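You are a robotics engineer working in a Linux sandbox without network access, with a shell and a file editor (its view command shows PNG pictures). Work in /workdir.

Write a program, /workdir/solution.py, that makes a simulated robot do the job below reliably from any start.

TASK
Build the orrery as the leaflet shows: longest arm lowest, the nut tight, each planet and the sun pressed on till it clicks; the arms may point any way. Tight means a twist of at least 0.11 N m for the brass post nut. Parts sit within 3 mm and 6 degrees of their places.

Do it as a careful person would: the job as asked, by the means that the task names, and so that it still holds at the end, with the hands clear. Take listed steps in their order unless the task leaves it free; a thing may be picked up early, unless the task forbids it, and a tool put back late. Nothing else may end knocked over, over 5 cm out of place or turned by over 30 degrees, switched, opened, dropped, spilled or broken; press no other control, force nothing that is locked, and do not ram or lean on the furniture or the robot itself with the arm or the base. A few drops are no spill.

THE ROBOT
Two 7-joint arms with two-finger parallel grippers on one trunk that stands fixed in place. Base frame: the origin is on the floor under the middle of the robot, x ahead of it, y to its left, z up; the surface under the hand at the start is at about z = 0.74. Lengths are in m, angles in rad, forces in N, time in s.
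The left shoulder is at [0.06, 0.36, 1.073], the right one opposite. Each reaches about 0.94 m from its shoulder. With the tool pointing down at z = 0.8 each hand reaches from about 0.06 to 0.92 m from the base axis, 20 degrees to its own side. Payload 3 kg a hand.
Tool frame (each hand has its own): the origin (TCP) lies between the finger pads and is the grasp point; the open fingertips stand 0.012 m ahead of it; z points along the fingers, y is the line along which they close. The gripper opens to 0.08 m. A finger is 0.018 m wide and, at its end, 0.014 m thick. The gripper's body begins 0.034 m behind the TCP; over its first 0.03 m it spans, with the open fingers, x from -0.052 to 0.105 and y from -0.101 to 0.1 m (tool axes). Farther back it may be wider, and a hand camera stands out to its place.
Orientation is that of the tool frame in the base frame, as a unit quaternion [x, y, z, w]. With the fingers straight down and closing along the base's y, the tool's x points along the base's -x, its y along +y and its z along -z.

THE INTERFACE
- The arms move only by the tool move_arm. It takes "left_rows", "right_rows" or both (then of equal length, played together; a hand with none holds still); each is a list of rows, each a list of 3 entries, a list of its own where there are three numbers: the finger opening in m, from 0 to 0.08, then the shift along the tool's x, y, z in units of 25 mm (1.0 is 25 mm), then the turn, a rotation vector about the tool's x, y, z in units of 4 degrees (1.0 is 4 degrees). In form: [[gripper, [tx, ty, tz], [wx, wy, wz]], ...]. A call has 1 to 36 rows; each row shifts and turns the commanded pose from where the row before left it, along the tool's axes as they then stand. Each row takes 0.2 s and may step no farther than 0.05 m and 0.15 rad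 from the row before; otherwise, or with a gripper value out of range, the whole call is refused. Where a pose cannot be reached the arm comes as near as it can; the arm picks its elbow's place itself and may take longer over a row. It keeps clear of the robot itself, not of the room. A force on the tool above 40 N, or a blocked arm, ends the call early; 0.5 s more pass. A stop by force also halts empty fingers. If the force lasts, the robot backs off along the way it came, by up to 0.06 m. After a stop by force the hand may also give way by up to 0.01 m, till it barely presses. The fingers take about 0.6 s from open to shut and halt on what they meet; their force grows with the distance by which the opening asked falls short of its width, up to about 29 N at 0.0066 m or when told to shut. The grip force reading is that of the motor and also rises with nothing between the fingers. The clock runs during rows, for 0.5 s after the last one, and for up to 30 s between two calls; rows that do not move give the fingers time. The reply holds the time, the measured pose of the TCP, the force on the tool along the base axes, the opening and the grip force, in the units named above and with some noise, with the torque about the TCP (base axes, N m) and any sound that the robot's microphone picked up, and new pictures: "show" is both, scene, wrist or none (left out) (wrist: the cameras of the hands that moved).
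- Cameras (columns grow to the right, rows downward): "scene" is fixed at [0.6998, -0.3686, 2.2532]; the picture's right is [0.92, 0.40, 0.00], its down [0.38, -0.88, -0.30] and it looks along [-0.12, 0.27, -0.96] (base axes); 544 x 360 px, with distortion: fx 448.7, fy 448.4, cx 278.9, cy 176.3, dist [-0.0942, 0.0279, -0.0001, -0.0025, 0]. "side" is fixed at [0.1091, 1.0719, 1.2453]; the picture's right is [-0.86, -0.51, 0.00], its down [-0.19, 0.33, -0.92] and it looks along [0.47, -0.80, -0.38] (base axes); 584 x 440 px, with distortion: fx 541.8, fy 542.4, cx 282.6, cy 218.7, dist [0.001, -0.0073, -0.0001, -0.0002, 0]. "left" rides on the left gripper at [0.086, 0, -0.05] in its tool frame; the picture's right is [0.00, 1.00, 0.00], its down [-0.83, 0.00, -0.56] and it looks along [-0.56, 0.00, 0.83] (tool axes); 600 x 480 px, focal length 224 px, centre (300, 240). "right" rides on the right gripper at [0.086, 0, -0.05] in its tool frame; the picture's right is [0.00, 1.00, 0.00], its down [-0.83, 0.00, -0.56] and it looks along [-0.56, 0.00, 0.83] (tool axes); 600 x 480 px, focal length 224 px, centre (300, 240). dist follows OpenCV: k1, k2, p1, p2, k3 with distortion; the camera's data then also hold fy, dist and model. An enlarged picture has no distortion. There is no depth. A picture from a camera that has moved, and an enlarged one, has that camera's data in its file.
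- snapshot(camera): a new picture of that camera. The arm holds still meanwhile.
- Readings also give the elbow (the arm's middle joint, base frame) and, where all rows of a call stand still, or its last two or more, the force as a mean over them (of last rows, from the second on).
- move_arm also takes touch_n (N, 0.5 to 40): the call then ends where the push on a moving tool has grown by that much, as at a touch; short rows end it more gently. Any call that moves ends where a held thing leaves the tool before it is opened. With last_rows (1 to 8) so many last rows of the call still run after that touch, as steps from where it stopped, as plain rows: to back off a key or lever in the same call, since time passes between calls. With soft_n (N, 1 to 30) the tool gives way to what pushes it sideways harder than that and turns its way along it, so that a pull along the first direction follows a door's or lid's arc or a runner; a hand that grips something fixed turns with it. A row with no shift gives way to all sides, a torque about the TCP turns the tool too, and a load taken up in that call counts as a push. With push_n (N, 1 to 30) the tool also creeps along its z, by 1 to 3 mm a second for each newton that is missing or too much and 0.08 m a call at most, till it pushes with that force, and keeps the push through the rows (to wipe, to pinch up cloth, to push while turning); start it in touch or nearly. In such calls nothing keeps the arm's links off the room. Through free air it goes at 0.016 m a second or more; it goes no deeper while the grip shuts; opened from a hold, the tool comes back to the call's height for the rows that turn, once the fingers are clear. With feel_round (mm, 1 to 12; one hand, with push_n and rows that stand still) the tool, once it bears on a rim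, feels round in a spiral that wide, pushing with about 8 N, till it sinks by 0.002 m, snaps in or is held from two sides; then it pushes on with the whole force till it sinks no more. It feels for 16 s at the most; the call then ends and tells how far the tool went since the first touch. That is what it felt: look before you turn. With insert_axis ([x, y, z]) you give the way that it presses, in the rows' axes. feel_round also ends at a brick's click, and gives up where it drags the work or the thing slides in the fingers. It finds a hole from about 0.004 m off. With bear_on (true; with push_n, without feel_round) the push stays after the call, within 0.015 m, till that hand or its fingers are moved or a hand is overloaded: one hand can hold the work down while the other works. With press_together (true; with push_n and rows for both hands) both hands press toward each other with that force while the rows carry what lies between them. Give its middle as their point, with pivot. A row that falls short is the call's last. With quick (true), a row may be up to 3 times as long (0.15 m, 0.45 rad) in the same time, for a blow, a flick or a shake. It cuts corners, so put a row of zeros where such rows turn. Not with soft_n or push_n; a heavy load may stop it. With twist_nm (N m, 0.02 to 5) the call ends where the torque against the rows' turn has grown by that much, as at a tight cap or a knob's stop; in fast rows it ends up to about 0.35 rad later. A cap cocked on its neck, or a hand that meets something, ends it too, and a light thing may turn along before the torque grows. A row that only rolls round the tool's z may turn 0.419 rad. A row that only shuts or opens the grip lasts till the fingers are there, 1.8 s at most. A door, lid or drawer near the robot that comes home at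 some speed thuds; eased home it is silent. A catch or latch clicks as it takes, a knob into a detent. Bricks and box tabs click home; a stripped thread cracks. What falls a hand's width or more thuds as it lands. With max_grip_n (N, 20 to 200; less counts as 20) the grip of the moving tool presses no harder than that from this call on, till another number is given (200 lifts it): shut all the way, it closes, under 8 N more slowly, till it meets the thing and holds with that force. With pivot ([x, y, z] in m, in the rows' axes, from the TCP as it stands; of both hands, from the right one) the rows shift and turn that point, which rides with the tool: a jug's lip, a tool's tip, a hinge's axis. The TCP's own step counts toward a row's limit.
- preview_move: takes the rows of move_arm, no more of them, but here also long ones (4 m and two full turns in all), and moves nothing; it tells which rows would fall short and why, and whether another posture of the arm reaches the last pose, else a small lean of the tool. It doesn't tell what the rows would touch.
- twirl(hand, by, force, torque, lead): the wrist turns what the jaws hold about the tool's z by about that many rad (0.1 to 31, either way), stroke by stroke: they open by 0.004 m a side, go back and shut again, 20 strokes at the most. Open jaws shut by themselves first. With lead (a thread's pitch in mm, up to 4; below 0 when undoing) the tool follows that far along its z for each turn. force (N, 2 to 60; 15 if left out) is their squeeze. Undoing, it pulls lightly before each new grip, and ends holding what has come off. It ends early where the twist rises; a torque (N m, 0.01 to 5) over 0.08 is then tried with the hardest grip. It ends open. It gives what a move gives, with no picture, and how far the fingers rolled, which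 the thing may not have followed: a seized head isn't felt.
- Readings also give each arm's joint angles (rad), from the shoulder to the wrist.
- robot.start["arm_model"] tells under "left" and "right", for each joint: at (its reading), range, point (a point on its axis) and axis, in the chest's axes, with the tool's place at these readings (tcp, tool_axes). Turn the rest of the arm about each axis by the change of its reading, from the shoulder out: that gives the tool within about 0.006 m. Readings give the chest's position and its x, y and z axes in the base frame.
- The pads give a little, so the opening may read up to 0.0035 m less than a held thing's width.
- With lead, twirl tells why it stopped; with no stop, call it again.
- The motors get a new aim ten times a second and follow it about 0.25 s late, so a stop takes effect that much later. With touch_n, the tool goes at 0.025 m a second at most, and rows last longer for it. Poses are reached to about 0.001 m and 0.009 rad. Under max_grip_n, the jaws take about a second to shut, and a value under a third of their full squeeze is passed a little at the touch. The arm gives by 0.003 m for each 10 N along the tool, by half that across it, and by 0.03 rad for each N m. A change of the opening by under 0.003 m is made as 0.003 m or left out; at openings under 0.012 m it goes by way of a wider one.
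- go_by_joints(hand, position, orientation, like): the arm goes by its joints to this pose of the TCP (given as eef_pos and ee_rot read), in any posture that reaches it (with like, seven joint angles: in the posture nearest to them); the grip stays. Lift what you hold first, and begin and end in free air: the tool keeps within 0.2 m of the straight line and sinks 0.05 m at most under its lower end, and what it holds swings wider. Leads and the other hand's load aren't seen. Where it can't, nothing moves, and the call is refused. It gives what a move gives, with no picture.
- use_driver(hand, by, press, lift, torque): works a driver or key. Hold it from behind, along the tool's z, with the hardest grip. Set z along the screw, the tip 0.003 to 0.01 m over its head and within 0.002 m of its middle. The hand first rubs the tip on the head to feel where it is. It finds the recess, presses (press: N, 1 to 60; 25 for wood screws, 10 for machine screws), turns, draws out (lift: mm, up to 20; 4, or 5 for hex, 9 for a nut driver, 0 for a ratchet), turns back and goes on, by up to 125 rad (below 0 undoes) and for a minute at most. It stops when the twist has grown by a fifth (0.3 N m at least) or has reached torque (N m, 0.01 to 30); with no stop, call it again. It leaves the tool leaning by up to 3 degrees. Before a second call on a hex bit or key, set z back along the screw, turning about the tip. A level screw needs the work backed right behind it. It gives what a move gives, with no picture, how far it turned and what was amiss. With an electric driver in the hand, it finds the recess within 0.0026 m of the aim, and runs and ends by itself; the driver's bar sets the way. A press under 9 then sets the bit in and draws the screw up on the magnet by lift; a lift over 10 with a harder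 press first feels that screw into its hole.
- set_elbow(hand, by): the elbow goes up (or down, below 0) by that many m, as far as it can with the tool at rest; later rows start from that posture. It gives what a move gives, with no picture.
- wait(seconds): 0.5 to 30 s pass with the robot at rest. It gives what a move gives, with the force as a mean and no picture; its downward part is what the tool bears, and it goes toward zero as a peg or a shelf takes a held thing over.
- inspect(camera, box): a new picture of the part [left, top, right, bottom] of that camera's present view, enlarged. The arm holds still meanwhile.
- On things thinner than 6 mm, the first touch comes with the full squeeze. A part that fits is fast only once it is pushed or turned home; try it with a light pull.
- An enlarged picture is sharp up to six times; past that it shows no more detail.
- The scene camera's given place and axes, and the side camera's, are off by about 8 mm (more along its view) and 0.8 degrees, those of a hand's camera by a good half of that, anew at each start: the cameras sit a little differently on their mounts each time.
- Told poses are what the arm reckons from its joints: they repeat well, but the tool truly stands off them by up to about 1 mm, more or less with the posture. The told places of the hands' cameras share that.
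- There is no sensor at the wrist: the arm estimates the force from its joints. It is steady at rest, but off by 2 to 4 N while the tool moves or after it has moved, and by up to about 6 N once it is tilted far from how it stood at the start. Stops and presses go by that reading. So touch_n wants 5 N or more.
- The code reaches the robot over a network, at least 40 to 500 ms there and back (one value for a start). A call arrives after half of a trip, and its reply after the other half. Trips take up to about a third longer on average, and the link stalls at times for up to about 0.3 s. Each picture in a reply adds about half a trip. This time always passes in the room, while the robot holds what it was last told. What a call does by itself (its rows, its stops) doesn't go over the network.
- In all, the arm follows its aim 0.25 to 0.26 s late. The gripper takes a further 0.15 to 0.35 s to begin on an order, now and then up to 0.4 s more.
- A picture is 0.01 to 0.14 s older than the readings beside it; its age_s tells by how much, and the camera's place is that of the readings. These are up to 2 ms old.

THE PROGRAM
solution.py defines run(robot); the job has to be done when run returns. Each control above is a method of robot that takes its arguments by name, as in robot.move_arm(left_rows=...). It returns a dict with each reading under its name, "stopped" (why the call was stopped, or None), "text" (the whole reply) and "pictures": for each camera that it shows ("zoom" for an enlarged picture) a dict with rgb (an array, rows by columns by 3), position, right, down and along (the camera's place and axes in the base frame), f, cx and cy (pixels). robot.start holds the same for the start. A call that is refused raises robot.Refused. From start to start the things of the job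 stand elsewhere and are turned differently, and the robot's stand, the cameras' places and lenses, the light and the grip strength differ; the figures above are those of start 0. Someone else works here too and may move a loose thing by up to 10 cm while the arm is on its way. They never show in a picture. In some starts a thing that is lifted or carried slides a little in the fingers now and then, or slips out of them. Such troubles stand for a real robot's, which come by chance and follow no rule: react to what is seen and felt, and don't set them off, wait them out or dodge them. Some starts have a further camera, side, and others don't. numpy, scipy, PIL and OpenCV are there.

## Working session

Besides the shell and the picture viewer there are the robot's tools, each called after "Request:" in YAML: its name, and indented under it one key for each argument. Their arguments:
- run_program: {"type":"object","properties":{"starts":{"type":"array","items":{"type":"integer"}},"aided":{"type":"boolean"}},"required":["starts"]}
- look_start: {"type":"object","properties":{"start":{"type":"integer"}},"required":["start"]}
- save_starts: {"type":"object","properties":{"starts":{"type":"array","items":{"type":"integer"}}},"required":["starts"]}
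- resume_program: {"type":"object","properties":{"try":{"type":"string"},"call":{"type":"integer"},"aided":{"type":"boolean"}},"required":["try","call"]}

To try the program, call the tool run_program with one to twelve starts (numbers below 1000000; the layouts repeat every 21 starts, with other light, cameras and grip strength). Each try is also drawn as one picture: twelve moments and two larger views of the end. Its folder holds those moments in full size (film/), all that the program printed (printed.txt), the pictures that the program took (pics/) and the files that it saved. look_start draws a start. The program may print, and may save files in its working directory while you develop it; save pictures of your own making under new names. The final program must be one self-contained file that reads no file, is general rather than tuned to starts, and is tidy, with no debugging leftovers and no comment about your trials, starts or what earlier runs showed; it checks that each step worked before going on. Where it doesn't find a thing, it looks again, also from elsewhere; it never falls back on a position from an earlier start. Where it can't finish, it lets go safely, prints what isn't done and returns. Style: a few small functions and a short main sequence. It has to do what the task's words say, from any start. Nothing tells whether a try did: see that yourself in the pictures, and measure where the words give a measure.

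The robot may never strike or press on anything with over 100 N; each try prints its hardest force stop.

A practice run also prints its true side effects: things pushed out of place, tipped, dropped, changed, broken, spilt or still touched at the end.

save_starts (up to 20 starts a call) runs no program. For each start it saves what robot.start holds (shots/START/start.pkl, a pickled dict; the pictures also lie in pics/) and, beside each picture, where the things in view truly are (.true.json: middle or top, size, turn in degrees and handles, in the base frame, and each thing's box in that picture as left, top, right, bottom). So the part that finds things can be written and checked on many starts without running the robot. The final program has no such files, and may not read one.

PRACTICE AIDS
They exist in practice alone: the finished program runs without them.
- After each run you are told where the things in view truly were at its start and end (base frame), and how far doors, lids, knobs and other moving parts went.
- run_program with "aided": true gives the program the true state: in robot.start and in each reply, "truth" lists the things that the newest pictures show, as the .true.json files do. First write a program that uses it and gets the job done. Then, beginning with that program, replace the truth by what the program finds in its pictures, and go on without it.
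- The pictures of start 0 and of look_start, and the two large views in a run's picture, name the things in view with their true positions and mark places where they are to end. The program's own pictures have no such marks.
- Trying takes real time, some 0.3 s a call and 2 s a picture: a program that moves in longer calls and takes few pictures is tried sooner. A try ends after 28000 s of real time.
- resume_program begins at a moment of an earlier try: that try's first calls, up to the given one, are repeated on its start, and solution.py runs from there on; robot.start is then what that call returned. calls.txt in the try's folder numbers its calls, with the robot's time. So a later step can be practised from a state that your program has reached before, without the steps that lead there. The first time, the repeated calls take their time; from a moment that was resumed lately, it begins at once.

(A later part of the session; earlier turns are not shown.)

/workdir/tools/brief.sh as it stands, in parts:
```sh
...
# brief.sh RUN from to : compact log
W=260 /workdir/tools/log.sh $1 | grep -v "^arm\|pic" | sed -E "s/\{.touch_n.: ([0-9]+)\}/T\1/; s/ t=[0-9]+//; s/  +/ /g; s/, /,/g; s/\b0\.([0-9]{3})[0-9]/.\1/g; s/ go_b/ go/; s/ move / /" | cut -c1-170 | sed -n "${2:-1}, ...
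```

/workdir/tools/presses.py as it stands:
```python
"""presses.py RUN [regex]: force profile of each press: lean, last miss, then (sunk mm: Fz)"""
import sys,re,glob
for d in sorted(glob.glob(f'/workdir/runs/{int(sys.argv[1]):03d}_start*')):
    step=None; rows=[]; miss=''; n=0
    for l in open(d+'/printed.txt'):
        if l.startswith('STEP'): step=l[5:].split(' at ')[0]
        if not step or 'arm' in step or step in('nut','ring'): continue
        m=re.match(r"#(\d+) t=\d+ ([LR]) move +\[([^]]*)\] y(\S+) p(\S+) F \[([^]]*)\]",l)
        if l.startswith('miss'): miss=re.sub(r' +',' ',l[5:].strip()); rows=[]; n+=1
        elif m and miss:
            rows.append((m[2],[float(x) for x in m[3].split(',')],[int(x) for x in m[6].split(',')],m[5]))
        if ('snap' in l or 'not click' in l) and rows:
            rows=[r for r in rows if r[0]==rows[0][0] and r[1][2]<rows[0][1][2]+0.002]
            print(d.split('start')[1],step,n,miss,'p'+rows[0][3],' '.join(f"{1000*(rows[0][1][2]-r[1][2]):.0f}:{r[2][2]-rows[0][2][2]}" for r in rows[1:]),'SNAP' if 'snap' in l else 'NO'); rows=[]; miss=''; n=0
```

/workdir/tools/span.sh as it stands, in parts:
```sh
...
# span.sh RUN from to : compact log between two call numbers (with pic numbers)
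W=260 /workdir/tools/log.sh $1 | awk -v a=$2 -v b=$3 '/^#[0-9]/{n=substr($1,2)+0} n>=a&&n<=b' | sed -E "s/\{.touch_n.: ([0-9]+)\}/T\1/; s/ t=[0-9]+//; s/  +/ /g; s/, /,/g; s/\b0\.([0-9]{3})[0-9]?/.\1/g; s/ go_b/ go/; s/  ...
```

```bash
cd /workdir && awk '/^#[0-9]/{n=substr($1,2)+0} n>=663&&n<=1143' runs/067_start150/printed.txt | grep -v "go_b" | sed -E 's/ t=[0-9]+//; s/, /,/g; s/  +/ /g; s/^#[0-9]+ (pic[0-9]+) (.).*/\1\2/; s/ move / /; s/\b0\./\./g; s/ w \.[0-9]+//; s/\{.touch_n.: ([0-9]+)\}/T/' | cut -c1-80 | tr '\n' ';' | sed 's/ ;/;/g' | cut -c1-7500; echo; cd tools; python3 presses.py 67 | grep "^150\|NO$"
```

```text
pic182l;seated .0015 [.6 1.2 1.5] .0 w0.91;STEP mars at call 663;pic183r;pic184r;close mars True .72 [ .443 -.203 .757] 71;#675 L [.6045,.0964,1.06] y-135 p30 F [3,0,1];#679 L T [.4434,-.2035,.7652] y-173 p-33 F [1,0,3];#680 L [.4434,-.2034,.7652] y-173 p-33 F [1,0,3];#681 L T [.4437,-.2032,.8251] y-173 p-33 F [2,0,1];#683 L T [.5633,-.1763,.7654] y-150 p-32 F [2,0,4];#684 L [.5635,-.176,.7654] y-150 p-32 F [2,0,4];#685 L [.5437,-.1874,.8031] y-150 p-32 F [2,1,2];LAID;pic185r;pic186r;close mars True .70 [ .563 -.176 .756] 70;#700 L [.3402,.3799,1.1199] y0 p-0 F [2,-1,2];#703 L T [.563,-.1762,.7653] y-150 p-33 F [1,0,3];#704 L [.563,-.1762,.7653] y-150 p-33 F [1,0,3];#705 L T [.5635,-.1754,.8248] y-150 p-33 F [0,-1,1];SOLO;pic187l;pic188r;held .5 [-.4 -. . ];base .97;miss* [-1.78 1.34 23.08] .7 w0.80 [-.5 -.7 1.1];#713 L [.473,.0958,.9313] y-177 p35 F [1,-1,0] cpu4;#714 L [.474,.0971,.9224] y-177 p35 F [2,-1,1];pic189l;pic190r;miss [ .51 -.06 1.8 ] .3 w0.79;#717 L [.4735,.0957,.9316] y-177 p35 F [2,0,0];#718 L [.4748,.0971,.9231] y-177 p35 F [2,-1,1];pic191l;pic192r;miss [.12 .21 2.43] .4 w0.79;#721 L [.4747,.097,.9204] y-177 p35 F [3,-1,2];#722 L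 [.4751,.0972,.9195] y-177 p35 F [3,-1,2];#723 L [.4745,.0973,.9188] y-177 p35 F [2,-1,2];#724 L [.4741,.0974,.9179] y-177 p35 F [1,0,5];#725 L [.4742,.0971,.9172] y-177 p35 F [0,1,6];#726 L [.4751,.0977,.9168] y-177 p35 F [1,1,6];#727 L [.4754,.0975,.9159] y-177 p35 F [1,0,7];#728 L [.4752,.0973,.9157] y-177 p35 F [1,1,10];#729 L [.4755,.0973,.915] y-177 p35 F [0,-1,11];#730 L [.4756,.0976,.9146] y-177 p35 F [2,-1,13];#731 L [.4762,.0974,.9142] y-177 p35 F [1,0,16];#732 L [.4763,.0975,.9141] y-177 p35 F [0,1,19];#733 L [.4763,.0975,.914] y-177 p35 F [-1,1,22];#734 L [.4766,.0976,.9135] y-177 p35 F [-1,1,23];#735 L [.4765,.0973,.9102] y-177 p35 F [2,-1,18];#736 L [.4764,.0976,.9096] y-177 p35 F [1,-2,20];#737 L [.4765,.0977,.9096] y-177 p35 F [2,0,21];#738 L [.4767,.0976,.9091] y-177 p35 F [-1,0,23];#739 L [.4768,.0977,.9078] y-177 p35 F [2,-2,24];#740 L [.4769,.0977,.9073] y-177 p35 F [0,0,26];#741 L [.4777,.0977,.903] y-177 p35 F [4,-2,4];#742 L [.4758,.0985,.8996] y-177 p35 F [1,1,13];#743 L [.4756,.0991,.8986] y-177 p35 F [-2,3,17];#744 L [.4767,.0986,.9099] y-177 p35 F [10,-5,-9];#745 L [.4744,.0992,.9433] y-178 p35 F [2,0,1];Trying again: the mars did not click.;pic193r;dial [.5246 .0657] [-175,-144,155,-143,152,-149,-4,154];SOLO;Trying again: the right hand finds no room.;pic194r;dial [.5247 .0656] [-175,-144,155,-143,153,-149,-4,154];SOLO;pic195l;pic196r;held 62.4 [-2.3 -2.6 2.7];base .95;miss* [-9.61 11.44 36.54] 62.3 w0.77 [-.1 -.8 1.4];#781 L [.439,.1172,.9444] y-115 p36 F [1,0,1] cpu4;Trying again: the mars has turned too far in the fingers.;pic197r;dial [.5243 .0658] [-175,-145,155,-143,153,-149,-4,155];#790 L T [.5344,-.1761,.7655] y-150 p22 F [1,-1,0];#791 L [.5343,-.1761,.7655] y-150 p22 F [1,-1,0];#792 L [.5489,-.1666,.807] y-150 p22 F [2,0,0];LAID;pic198r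;pic199r;close mars True .74 [ .517 -.185 .757] 71;#803 R [.5375,-.1744,.9056] y-150 p10 F [1,0,0] cpu6;#806 R T [.5171,-.1855,.7641] y-154 p-22 F [1,-2,-1];#807 R [.5171,-.1854,.7642] y-154 p-22 F [2,-2,-1];#808 R T [.5173,-.1854,.8252] y-154 p-22 F [1,-2,-1];Trying again: the mars has left the fingers.;pic200r;pic201r;close mars False .11 [ .525 -.192 .817] 70;pic202r;pic203r;pic204r;pic205r;close mars True .75 [ .362 -.257 .748] 71;#830 R [.4403,-.1764,.8081] y-135 p46 F [1,1,0] cpu7;#833 R T [.3618,-.258,.7536] y-133 p11 F [1,0,0];#834 R [.3616,-.2581,.7538] y-133 p11 F [1,0,-1];#835 R T [.3619,-.258,.8141] y-134 p11 F [1,-1,-2];#837 L [.3399,.38,1.1201] y-0 p0 F [1,-1,2];pic206l;Trying again: the right hand finds no clear way to [.43 .111 .943].;pic207l;dial [.5255 .0641] [-175,-145,155,-143,153,-150,-3,154];#848 R T [.5639,-.176,.7638] y-180 p12 F [3,-1,-2];#849 R [.5638,-.176,.7639] y-180 p12 F [2,-1,-2];#850 R [.5734,-.1762,.8082] y-180 p12 F [2,-1,0];LAID;pic208r;pic209r;close mars True .73 [ .565 -.176 .757] 73;#859 L [.3399,.38,1.1197] y0 p-0 F [1,0,1];#862 L T [.5642,-.1759,.7648] y-166 p-22 F [3,0,3];#863 L [.5641,-.1759,.7646] y-166 p-22 F [3,0,3];#864 L T [.5649,-.176,.8247] y-166 p-22 F [2,1,2];SOLO;pic210l;pic211r;held 3.4 [-.6 -. .2];base .96;miss* [-.66 -.18 22.65] 3.2 w0.78 [-.4 -1. .6];#873 L [.4405,.1071,.9314] y176 p47 F [2,0,2] cpu4;#874 L [.4425,.1089,.9227] y177 p47 F [3,-1,0];pic212l;pic213r;miss [-.32 .49 2.14] .5 w0.83;#877 L [.4402,.1076,.9312] y177 p46 F [4,0,-1];#878 L [.442,.109,.9225] y177 p46 F [4,0,1];pic214l;pic215r;miss [.3 .33 2.11] .1 w0.80;#881 L [.4408,.1077,.9312] y177 p46 F [4,0,0];#882 L [.4415,.1094,.923] y177 p46 F [3,0,0];pic216l;pic217r;miss [.52 .14 2.73] .1 w0.78;#885 L [.441,.1074,.9308] y177 p46 F [1,0,-1];#886 L [.4422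,.1098,.9217] y176 p46 F [1,-1,1];pic218l;pic219r;miss [-.34 -.27 1.39] .3 w0.81;#889 L [.4423,.1096,.9207] y176 p46 F [2,0,2];#890 L [.4425,.1097,.92] y176 p46 F [1,0,3];#891 L [.4422,.1098,.919] y176 p46 F [1,0,3];#892 L [.4418,.1098,.9181] y177 p46 F [0,0,4];#893 L [.4424,.1098,.9174] y176 p46 F [0,0,8];#894 L [.4422,.1103,.9168] y176 p46 F [0,0,8];#895 L [.4426,.1099,.9153] y176 p46 F [2,-1,10];#896 L [.4428,.1097,.9154] y176 p46 F [0,0,12];#897 L [.4431,.1095,.915] y176 p46 F [0,0,13];#898 L [.443,.1097,.9143] y177 p46 F [2,-1,15];#899 L [.4435,.1095,.9139] y176 p46 F [1,-1,17];#900 L [.4434,.1095,.9137] y177 p46 F [1,-1,19];#901 L [.4434,.1094,.9135] y177 p46 F [0,-1,22];#902 L [.4436,.1095,.913] y177 p46 F [0,0,24];#903 L [.4439,.1093,.9098] y177 p46 F [2,-2,19];#904 L [.4435,.1091,.9088] y177 p46 F [1,-1,19];#905 L [.4436,.1092,.908] y177 p46 F [0,-2,20];#906 L [.4435,.1091,.9075] y177 p46 F [0,-1,22];#907 L [.4436,.109,.907] y177 p46 F [0,-1,23];#908 L [.444,.1089,.9059] y177 p46 F [0,-2,23];#909 L [.4441,.109,.9047] y177 p46 F [0,-2,24];#910 L [.444,.1093,.8988] y177 p46 F [4,-2,9];#911 L [.4436,.1095,.8983] y177 p46 F [2,-2,11];#912 L [.4445,.109,.9105] y177 p45 F [9,-4,-10];#913 L [.4426,.1099,.9436] y176 p46 F [-1,0,0];Trying again: the mars did not click.;pic220r;dial [.4856 .0882] [-170,-144,161,-131,156,-143,-4,159];SOLO;pic221l;pic222r;held 42.0 [-.8 -3.5 6. ];base .78;miss* [-12.98 1.51 31.78] 41.7 w0.74 [.3 .1 .5];#929 L [.3951,.1349,.9423] y-105 p48 F [2,0,0] cpu4;Trying again: the mars has turned too far in the fingers.;pic223r;dial [.4866 .0877] [-170,-136,161,-132,157,-144,0,160];SOLO;pic224l;pic225r;held 8.3 [ .9 -3.5 6.9];base .93;miss* [ 4.05 -1.98 28.06] 7.2 w0.76 [.1 1. 1.3];#945 L [.3931,.134,.914] y-89 p83 F [3,1,-1] cpu4;#946 L [.3945,.1362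,.9064] y-89 p83 F [2,2,2];pic226l;pic227r;miss [2.5 1.05 3.25] 1.8 w0.65;#949 L [.3913,.1367,.9121] y-89 p84 F [5,1,-3];#950 L [.3918,.1388,.9051] y-90 p85 F [0,2,6];pic228l;pic229r;miss [ 1.57 -1.91 2.71] .7 w0.68;#953 L [.3937,.1388,.9115] y-90 p85 F [4,1,-1];#954 L [.3947,.1398,.9049] y-89 p85 F [1,2,8];pic230l;pic231r;miss [1.35 1. 2.96] .6 w0.63;#957 L [.3917,.1396,.9103] y-90 p85 F [4,2,-1];#958 L [.3938,.1417,.9039] y-90 p86 F [2,3,7];pic232l;pic233r;miss [.25 .72 2.06] .3 w0.59;#961 L [.3916,.1401,.9107] y-89 p85 F [4,1,-2];#962 L [.3936,.1413,.9044] y-90 p86 F [2,1,5];pic234l;pic235r;held 8.9 [1.1 4.6 .2];base .74;miss* [-5. -.59 4.21] 8.3 w0.67 [2.4 .6 1.2];#965 L [.3926,.1354,.9087] y-89 p87 F [2,1,-2] cpu3;#966 L [.3941,.1365,.9038] y-89 p87 F [-1,4,11];pic236l;pic237r;miss [-.19 .74 2.83] .9 w0.68;#969 L [.3924,.1349,.9084] y-89 p87 F [4,1,-2];#970 L [.3921,.1367,.9031] y-89 p87 F [-5,3,12];pic238l;pic2

150 sun 2 [-0.13 0.1 2.38] 0.2 w0.85 p22 1:0 2:2 2:3 3:4 3:6 5:6 5:8 5:9 6:11 6:13 6:13 6:14 7:16 10:13 SNAP
150 mars 3 [0.12 0.21 2.43] 0.4 w0.79 p35 1:0 2:0 2:3 3:4 4:4 4:5 5:8 5:9 6:11 6:14 6:17 6:20 7:21 10:16 11:18 11:19 11:21 13:22 13:24 17:2 21:11 22:15 10:-11 NO
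150 mars 6 [-0.34 -0.27 1.39] 0.3 w0.81 p46 1:1 2:1 3:2 3:6 4:6 5:8 5:10 6:11 6:13 7:15 7:17 7:20 8:22 11:17 12:17 13:18 13:20 14:21 15:21 16:22 22:7 22:9 10:-12 NO
151 jupiter 5 [ 0.19 -0.14 2.26] 1.3 w0.80 p33 0:2 0:5 0:9 0:11 0:12 1:14 1:16 1:17 1:19 2:21 2:22 2:24 2:26 3:27 3:28 2:10 NO
```

```bash
cd /workdir; ls; cat tools/build.sh; grep -n "def press_on" -A60 src/70_steps.py; diff -r src /tmp/src_067 && echo same
```

```text
__pycache__
exp
old_exp
old_src
pics
runs
shots
solution.py
src
start0
tools
view
#!/bin/bash
# build.sh [experiment]  -> solution.py
cd /workdir
if [ -z "$1" ]; then cat src/*.py > solution.py; else cat src/*.py tools/dev.py exp/$1.py > solution.py; fi
cat src/*.py > tools/core.py
python3 -m py_compile solution.py
244:def press_on(world, hand):
245-    """Presses the sun or a planet on till it clicks, giving way to the side; harder after each setback.
246-
247-    A hand that steadies the arm bears up by as much as it gives, so that the socket neither sinks nor tilts."""
248-    part, helper, home = hand.held, hand.other, line_up(world, hand)
249-    up, rest, hold, world.told = axis(world.seat(part)), hand.force, helper.aim, ""
250-    most, steadied = min(26 + 3 * world.setbacks, 32), helper.opening == 0 and helper.width > 0.002
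251-    for height in np.arange(world.joint(part).depth, -0.02, -0.0012):
252-        hand.move(shifted(home, height * up), 0.012)
253-        push = (hand.force - rest) @ up
254-        if "snap" in world.told or push > most:
255-            break
256-        if push > 4:
257-            home = shifted(home, 0.0001 * (hand.force - rest - push * up))
258-            if steadied:
259-                helper.move(shifted(hold, GIVE * push * up), 0.012)
260-    if steadied:
261-        helper.move(hold, 0.012)
262-    hand.move(shifted(home, max(height, 0) * up), 0.012)
263-    part.clicked = "snap" in world.told
264-    if not part.clicked:
265-        raise Failed(f"the {part.name} did not click")
266-
267-
268-def face_rod(world, helper, arm, hold):
269-    """Brings the helper's open fingers before the arm's rod; gives the pose in which they are round it."""
270-    within, ready = inv(arm.pose) @ hold, shifted(hold, -RETREAT * axis(hold))
271-    postures = np.linspace(helper.joints, helper.linkage.solve(ready[None])[0][0], 8)[4:]
272-    helper.other.park([thing for q in postures for thing in helper.body(q)])
273-    helper.grip(ROD_OPENING)
274-    helper.travel(ready)
275-    measure_arm(world, arm, [helper.look(carried(arm.pose, socket_top(arm) - 0.03 * UP), 0.13)], 12)
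276-    return arm.pose @ within
277-
278-
279-def steady(world, hand, hold):
280-    """Lines the planet up, then has the other hand take its arm by the rod, so that it cannot give way."""
281-    helper, mouth = hand.other, world.mouth(hand.held)
282-    line_up(world, hand)
283-    for back in (0.02, 0):
284-        helper.move(shifted(hold, world.mouth(hand.held) - mouth - back * axis(hold)), 0.03)
285-    helper.grip(0)
286-    if not 0.002 < helper.width < 0.012:
287-        raise Failed(f"the fingers did not get the {hand.held.name} arm")
288-    watch(world, hand)
289-
290-
291-def put_on(world, hand, goal, hold):
292-    """Carries the held part to the orrery and puts it on, while the other hand watches or steadies the arm."""
293-    part, joint, helper = hand.held, world.joint(hand.held), hand.other
294-    above = shifted(goal, (joint.depth + LEAD_IN) * UP)
295-    if hold is None:
296-        helper.park()
297-        hand.travel(above)
298-        helper.travel_to_one(watchpoints(world, hand, part, goal, world.things()))
299-    else:
300-        hold = face_rod(world, helper, joint.base, hold)
301-        hand.travel(above)
302-    waiting, world.anchor = helper.aim, joint.base.pose
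303-    try:
304-        watch(world, hand, afresh=True)
same
```

```bash
cd /workdir; grep -n "def fit_plans" -A50 src/60_planning.py; wc -l src/*.py; cat tools/py.sh; cat tools/sub.py
```

```text
240:def fit_plans(part, attempt):
241-    """How the part may be put on: a planet with its arm steadied, later also without, the sooner the shorter that is."""
242-    if part.kind != "planet":
243-        return [plan_watched]
244-    length = PLANETS[part.name][1]
245-    return [plan_steadied] + [plan_watched] * (attempt >= (0 if length < 0.05 else 1 if length < 0.1 else 4))
246-
247-
248-def free_spots(world, part):
249-    """Level places, within both hands' reach if may be, that lie far from all else and from the orrery to be."""
250-    spots = world.corner + np.column_stack(grid(np.arange(0.07, 0.37, 0.03), np.arange(0.2, 1.15, 0.03), [0]))
251-    spots[:, 2] = world.floor(spots)
252-    level = (world.floor(spots[:, None] + 0.035 * toward(YAWS)) == spots[:, 2:]).all(1) & ~world.under_arms(spots)
253-    things = [t for t in world.things() + world.ghosts() if t is not part and t.kind not in ("room", "tray")]
254-    things += [Thing("posts", "tray", tray.solids[1:], tray.pose) for tray in world.props[:2]]
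255-    columns = spots[:, None] + np.arange(0.01, 0.17, 0.02)[:, None] * UP
256-    room = clearance(np.concatenate([columns, 0 * columns[..., :1]], 2), things, 0.12)
257-    costs = 0.2 / np.maximum(room, 1e-3) + 4 * np.maximum(abs(spots[:, 1]) - 0.2, 0) + world.jitter(len(room))
258-    return spots[level][np.argsort(costs[level])[:14]]
259-
260-
261-def plan_rest(world, hand, part, grasp):
262-    """A tool pose that sets the part down on a free spot, as upright as it can rest; None if there is none."""
263-    pitches, opening = np.arange(-75, 61, 1.5), handle(part)[1] + RELEASE
264-    leans, load = pose(np.zeros(3), tool(0 * pitches, pitches)), beads_at(grasp, part.beads)
265-    part_low, hand_low = ((beads_at(leans, beads) @ [0, 0, 1, -1]).min(1) for beads in (load, gripper(opening).beads))
266-    height = np.maximum(0.0005 - part_low, 0.0025 - hand_low)
267-    ups, resting = axes(leans @ grasp)[:, 2, None], np.array([R[2] for R, _ in rests(part)])
268-    tilts = angle(resting, UP)
269-    off = angle(ups, resting) if part.kind == "arm" else abs(angle(ups, UP) - tilts)
270-    topples = (off > 4 + tilts / 8) & (part.kind == "arm")
271-    costs = (off + 0.3 * tilts + 500 * topples).min(1) + 1000 * (height + part_low > 0.005)
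272-    things = world.things(part)
273-    spots = free_spots(world, part)
274-    for k in np.argsort(costs)[:24:4]:
275-        spot, yaws = grid(np.arange(len(spots)), YAWS)
276-        goals = pose(spots[spot] + height[k] * UP, tool(yaws, pitches[k] + 0 * yaws))
277-        q, gaps = hand.check_way(goals, HOVER * UP, opening, things + hand.other.parked, 0.0005)
278-        gaps = np.minimum(gaps, hand.check(shifted(goals, -RETREAT * axis(goals)), opening, things)[1])
279-        beads = beads_at(goals, load)
280-        level = np.ptp(world.floor(beads[..., :3]), axis=1) == 0
281-        clear = clearance(beads + [0, 0, 0.008, 0], things + world.ghosts(), 0.008) > 0.006
282-        good = np.flatnonzero((gaps > 0.0005) & level & clear)
283-        if len(good) and costs[k] < 500:
284-            return goals[good[(spot / 3 + abs(q - hand.joints).max(1))[good].argmin()]], None
285-    return None
286-
287-
   162 src/10_geometry.py
   211 src/15_things.py
   132 src/20_view.py
   308 src/30_hand.py
    63 src/40_calib.py
   266 src/45_finding.py
   289 src/50_world.py
   287 src/60_planning.py
   391 src/70_steps.py
    82 src/90_main.py
  2191 total
#!/bin/bash
# py.sh : run python from stdin with the tools importable
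export OMP_NUM_THREADS=1; cd /workdir/tools; python3 - "$@"
def sub(path,old,new):
    path='/workdir/src/'+[f for f in __import__('os').listdir('/workdir/src') if f.startswith(str(path))][0]
    s=open(path).read(); assert s.count(old)==1,(path,old,s.count(old)); open(path,'w').write(s.replace(old,new))
def between(path,first,after,new):
    path='/workdir/src/'+[f for f in __import__('os').listdir('/workdir/src') if f.startswith(str(path))][0]
    s=open(path).read(); assert s.count(first)==1,(first,s.count(first)); a=s.index(first); b=s.index(after,a+1) if after else len(s); open(path,'w').write(s[:a]+new+s[b:])
```

```bash
cd /workdir; sed -n 170,243p src/70_steps.py; sed -n 300,391p src/70_steps.py; cat src/90_main.py
```

```text
    part, joint, doubt = hand.held, world.joint(hand.held), 1 if afresh else 0.4
    mouth = carried(joint.seat, joint.tip + joint.depth * UP)
    middle = (carried(joint.base.pose, mouth) + carried(part.pose, joint.tip)) / 2
    views = [eye.look(middle, 0.045 + max(2 * handle(part)[1], 0.03)) for eye in (hand, hand.other)]
    part.pose, others, told = views[0].tool @ hand.grasp, world.covers(part, joint.base), views[1].eye
    spread = [2, 2, 2, 2, 2, 0.1] if part.kind in ("planet", "ring") else [2.5, 2.5, 1.8, 0.1, 0.1, 0.1]
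    base = Patch(joint.base, mouth, 0.06, doubt * np.array(spread))
    held = Patch(part, handle(part)[0], spread=[2 * doubt ** 2] * 6)
    if not afresh:
        views[1].eye = told + world.skew
        joint.base.pose = locate(base, views, others + [part])
    elif find_both(world, part, base, views, others) < world.eased(0.37):
        raise Failed(f"the {joint.base.name} is not where it was")
    for slack in (0.001, 0.0005):
        (part.pose, joint.base.pose), match = refine([held, base], views, others + [part, joint.base], slack, 0.001 * doubt ** 2)
    hand.grasp, world.skew = inv(views[0].tool) @ part.pose, views[1].eye - told
    if match < world.eased(0.48):
        raise Failed(f"the {part.name} cannot be made out in the fingers")


def offset(world, part):
    """The part's seat, turned as the part is; how far its leading point is from its place, and how far it leans."""
    seat, tip = world.seat(part), world.joint(part).tip
    seat = pose(place(seat), swing(axis(part.pose), axis(seat)) @ axes(part.pose))
    return seat, carried(inv(seat), carried(part.pose, tip)) - tip, angle(axis(part.pose), axis(seat))


def line_up(world, hand, bias=np.zeros(3)):
    """Brings the held part to just over what it goes onto; gives the tool's pose with the part on its seat.

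    It comes from above and from one side each time, so that the joints' friction always acts alike."""
    part, depth = hand.held, world.joint(hand.held).depth
    aside = 0.002 * unit(np.cross(place(hand.pose) - hand.linkage.points[0], UP))
    for k in range(8):
        seat, miss, lean = offset(world, part)
        if norm((miss - bias)[:2]) < 0.0003 + 0.00006 * k and lean < 2 + 0.3 * k and miss[2] < depth + 0.005:
            return shifted(hand.aim, -miss[2] * axis(seat))
        aim = bias + 0.35 * (miss - bias) * [1, 1, 0] * (k > 0 and norm((miss - bias)[:2]) < 0.0012)
        high, low = (seat @ pose(aim + (depth + gap) * UP) @ inv(part.pose) @ hand.aim for gap in (0.011, 0.0022))
        things = [thing for thing in hand.obstacles() if thing is not world.joint(part).base]
        if lean > 25 or hand.check(np.array([high, low]), hand.width, things)[1].min() < -0.002:
            raise NoWay(f"the {part.name} has turned too far in the fingers")
        hand.move(shifted(high, aside), 0.04)
        hand.move(low, 0.012)
        watch(world, hand, afresh=k == 4)
    raise Failed(f"the {part.name} cannot be lined up")


def lower(world, hand, height):
    """Lowers the held part to that height over its seat and sees that it got there; gives the tool's pose on the seat."""
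    part = hand.held
    for bias in np.array([[0.5, 0, 0], [1, 0, 0], [0.3, 0.6, 0], [0.3, -0.6, 0]]) / 1000:
        home = line_up(world, hand, bias * (part.kind == "arm"))
        over, goal = hand.aim, shifted(home, height * UP)
        hand.move(goal, 0.015, touch_n=9)
        watch(world, hand, afresh=True)
        if abs(offset(world, part)[1][2] - height) < 0.003 and place(hand.pose)[2] < place(goal)[2] + 0.002:
            return home
        hand.move(shifted(over, 0.006 * UP), 0.03)
        watch(world, hand, afresh=True)
    raise Failed(f"the {part.name} does not slide on")


def slide_on(world, hand):
    """Slides an arm down the post, first past the shoulder below the thread, where its hub may catch."""
    home = lower(world, hand, world.joint(hand.held).depth - (POST_HEIGHT - SHOULDER_HEIGHT) - 0.008)
    hand.move(shifted(home, -0.008 * socket_top(hand.held)[0] * UP), touch_n=10)


def set_on(world, hand):
    """Lowers the nut onto the start of the thread, or the ring to just over Saturn's flange."""
    lower(world, hand, 0.008 if hand.held.kind == "nut" else 0.001)


        hold = face_rod(world, helper, joint.base, hold)
        hand.travel(above)
    waiting, world.anchor = helper.aim, joint.base.pose
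    try:
        watch(world, hand, afresh=True)
        if hold is not None:
            steady(world, hand, hold)
        {"arm": slide_on, "nut": set_on, "ring": set_on}.get(part.kind, press_on)(world, hand)
        hand.let_go()
    except Failed:
        hand.move(shifted(hand.aim, (place(above) - place(hand.aim))[2] * UP), 0.03)
        raise
    finally:
        if helper.aim is not waiting:
            helper.let_go()


def tighten(world, nut):
    """Takes the nut from straight above and turns it down till it is tight."""
    point = carried(nut.pose, (NUT_HEIGHT - 0.002) * UP)
    poses, opening = pose(point, tool(YAWS)), handle(nut)[1] + 0.008
    options = [(gap + 0.001 * world.jitter(1)[0] - 0.002 * abs(q[6]), hand, T) for hand in world.hands
               for T, q, gap in zip(poses, *hand.check_way(poses, HOVER * UP, opening, world.things(), 0.001)) if gap > 0.001]
    if not options:
        raise NoWay("no hand gets at the nut")
    _, hand, goal = max(options, key=lambda option: option[0])
    hand.other.park()
    hand.grip(opening)
    hand.travel(shifted(goal, 0.035 * UP))
    top = Patch(nut, NUT_HEIGHT * UP, spread=(2, 2, 0.1, 0.5, 0.5, 0.1))
    (nut.pose,), _ = refine([top], [hand.look(point, 0.08)], world.covers(nut), 0.003)
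    goal = pose(carried(nut.pose, (NUT_HEIGHT - 0.002) * UP), axes(goal))
    hand.move(shifted(goal, 0.02 * UP), 0.04)
    hand.move(goal, 0.015, touch_n=9)
    tight = 0
    for _ in range(6):
        if tight < 2:
            world.told = ""
            hand.call("twirl", hand=hand.side, by=20, force=20, torque=TORQUE, lead=1.5)
            tight += "rose to the torque" in world.told
    hand.aim = hand.pose
    hand.grip(opening)
    hand.move(shifted(hand.aim, HOVER * UP), 0.05)
    if tight < 2:
        raise Failed("the nut did not come tight")


def height_over_seat(world, part):
    """Looks from two sides how high the part stands over its seat; infinite where it is not there or not in line."""
    joint = world.joint(part)
    views = two_looks(world, carried(world.seat(part), part.bounds.centre), 2 * norm(part.bounds.half) + 0.06, 25, 35)
    others = world.covers(part, joint.base)
    if part.kind in ("planet", "ring"):
        base = Patch(joint.base, place(joint.seat), 0.06, (2, 2, 2, 2, 2, 0.1))
        joint.base.pose = locate(base, views, others + [part.at(world.seat(part))])
        (joint.base.pose,), _ = refine([base], views, others + [part.at(world.seat(part))], 0.0005)
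    turns = spin(np.arange(-45, 46, 1.5)) @ spin(2, [0, 1, 0]) if part.kind == "arm" else np.eye(3)[None]
    rises = np.arange(0, joint.depth + 0.002, 0.002)[:, None, None] * UP
    seeds, evidence = world.seat(part) @ pose(rises, turns).reshape(-1, 4, 4), Evidence(part, views)
    count, fits = 1 if part.kind == "planet" else None, []
    scores = evidence.score(seeds, count)
    for k in {scores.argmax(), scores[:len(turns)].argmax()}:
        patch = Patch(part.at(seeds[k]), np.zeros(3), spread=(1.5, 1.5, 2, 2, 2, 2))
        patch.thing.pose = locate(patch, views, others + [joint.base])
        for slack in (0.003 * (part.kind == "arm"), 0):
            (patch.thing.pose,), match = refine([patch], views, others + [joint.base], slack)
        fits.append((0.5 * match + 0.7 * evidence.score(patch.thing.pose[None], count)[0], patch.thing.pose))
    mark, T = max(fits, key=lambda fit: fit[0])
    if mark + 0.2 * part.clicked < LIKELY:
        return np.inf
    part.pose = T
    _, miss, lean = offset(world, part)
    return miss[2] if part.clicked or norm(miss[:2]) < 0.004 and lean < (5 if part.kind == "ring" else 10) else np.inf


def seated(world, part):
    """Looks whether a part that was let go at the orrery is in its place; the nut is turned tight first."""
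    if part.pose is None or norm(place(part.pose) - place(world.seat(part))) > 0.15 or place(part.pose)[2] < TABLE_Z + 0.03:
        return False
    review(world)
    height = height_over_seat(world, part)
    if part.clicked and height > 0.0035:
        world.note(f"the {part.name} has clicked but is not seen in its place")
        review(world)
        height = height_over_seat(world, part)
    if part.kind == "nut" and height < 0.0105:
        tighten(world, part)
        review(world)
        if height_over_seat(world, part) > 0.0025:
            raise Failed("the nut is not down on the post")
        return True
    return height < (0.0035 if part.kind == "arm" or part.clicked else 0.0022 if part.kind == "ring" else 0.001)


# ---------------------------------------------------------------- the job

def mount(world, hand, plans):
    """Puts the held part on, or sets it down where the next go has a better chance."""
    for _ in range(3):
        if hand.held.kind == "sun":
            show_hole(world, hand)
        plan = next(filter(None, (plan(world, hand, hand.held, hand.grasp) for plan in plans)), None)
        if not plan:
            break
        try:
            return put_on(world, hand, *plan)
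        except Failed as trouble:
            if not hand.held:
                raise
            world.note(trouble)
            review(world)
    lay_down(world, hand)


def build(world, part):
    """Goes at a part till it is seen to sit on its seat."""
    world.setbacks = misses = 0
    for attempt in range(18):
        world.setbacks, plans = max(world.setbacks, attempt - 2), fit_plans(part, attempt)
        if attempt % 6 == 0:
            world.dead_ends.clear()
        try:
            hand = next((hand for hand in world.hands if hand.held), None)
            if hand and hand.held is not part:
                lay_down(world, hand)
            elif hand:
                mount(world, hand, plans)
            elif seated(world, part):
                part.fitted = True
                return
            else:
                if part.kind == "arm":
                    clear_site(world)
                if part.pose is None or not world.under_arms(place(part.pose)):
                    align(world)
                mount(world, fetch(world, part, plans + [plan_rest]), plans)
        except Failed as trouble:
            misses += isinstance(trouble, Missing)
            if misses > 2:
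                raise
            world.note(trouble)
    raise Failed(f"the {part.name} would not go on")


def withdraw(world):
    """Sets down what is still held and takes both hands clear."""
    for hand in world.hands:
        with suppress(Failed):
            if hand.held:
                lay_down(world, hand)
        with suppress(Failed):
            hand.park()


def prepare(world):
    """Takes stock, from other viewpoints again where something was not seen."""
    for _ in range(2):
        try:
            return take_stock(world)
        except Failed as trouble:
            world.note(trouble)
    take_stock(world)


def run(robot):
    world = World(robot)
    try:
        prepare(world)
        for name in ORDER:
            build(world, world.parts[name])
        print("The orrery is built.")
    except Exception as trouble:
        print(f"Stopped: {trouble}. Not done: {', '.join(name for name in ORDER if not world.parts[name].fitted)}.")
    withdraw(world)
```

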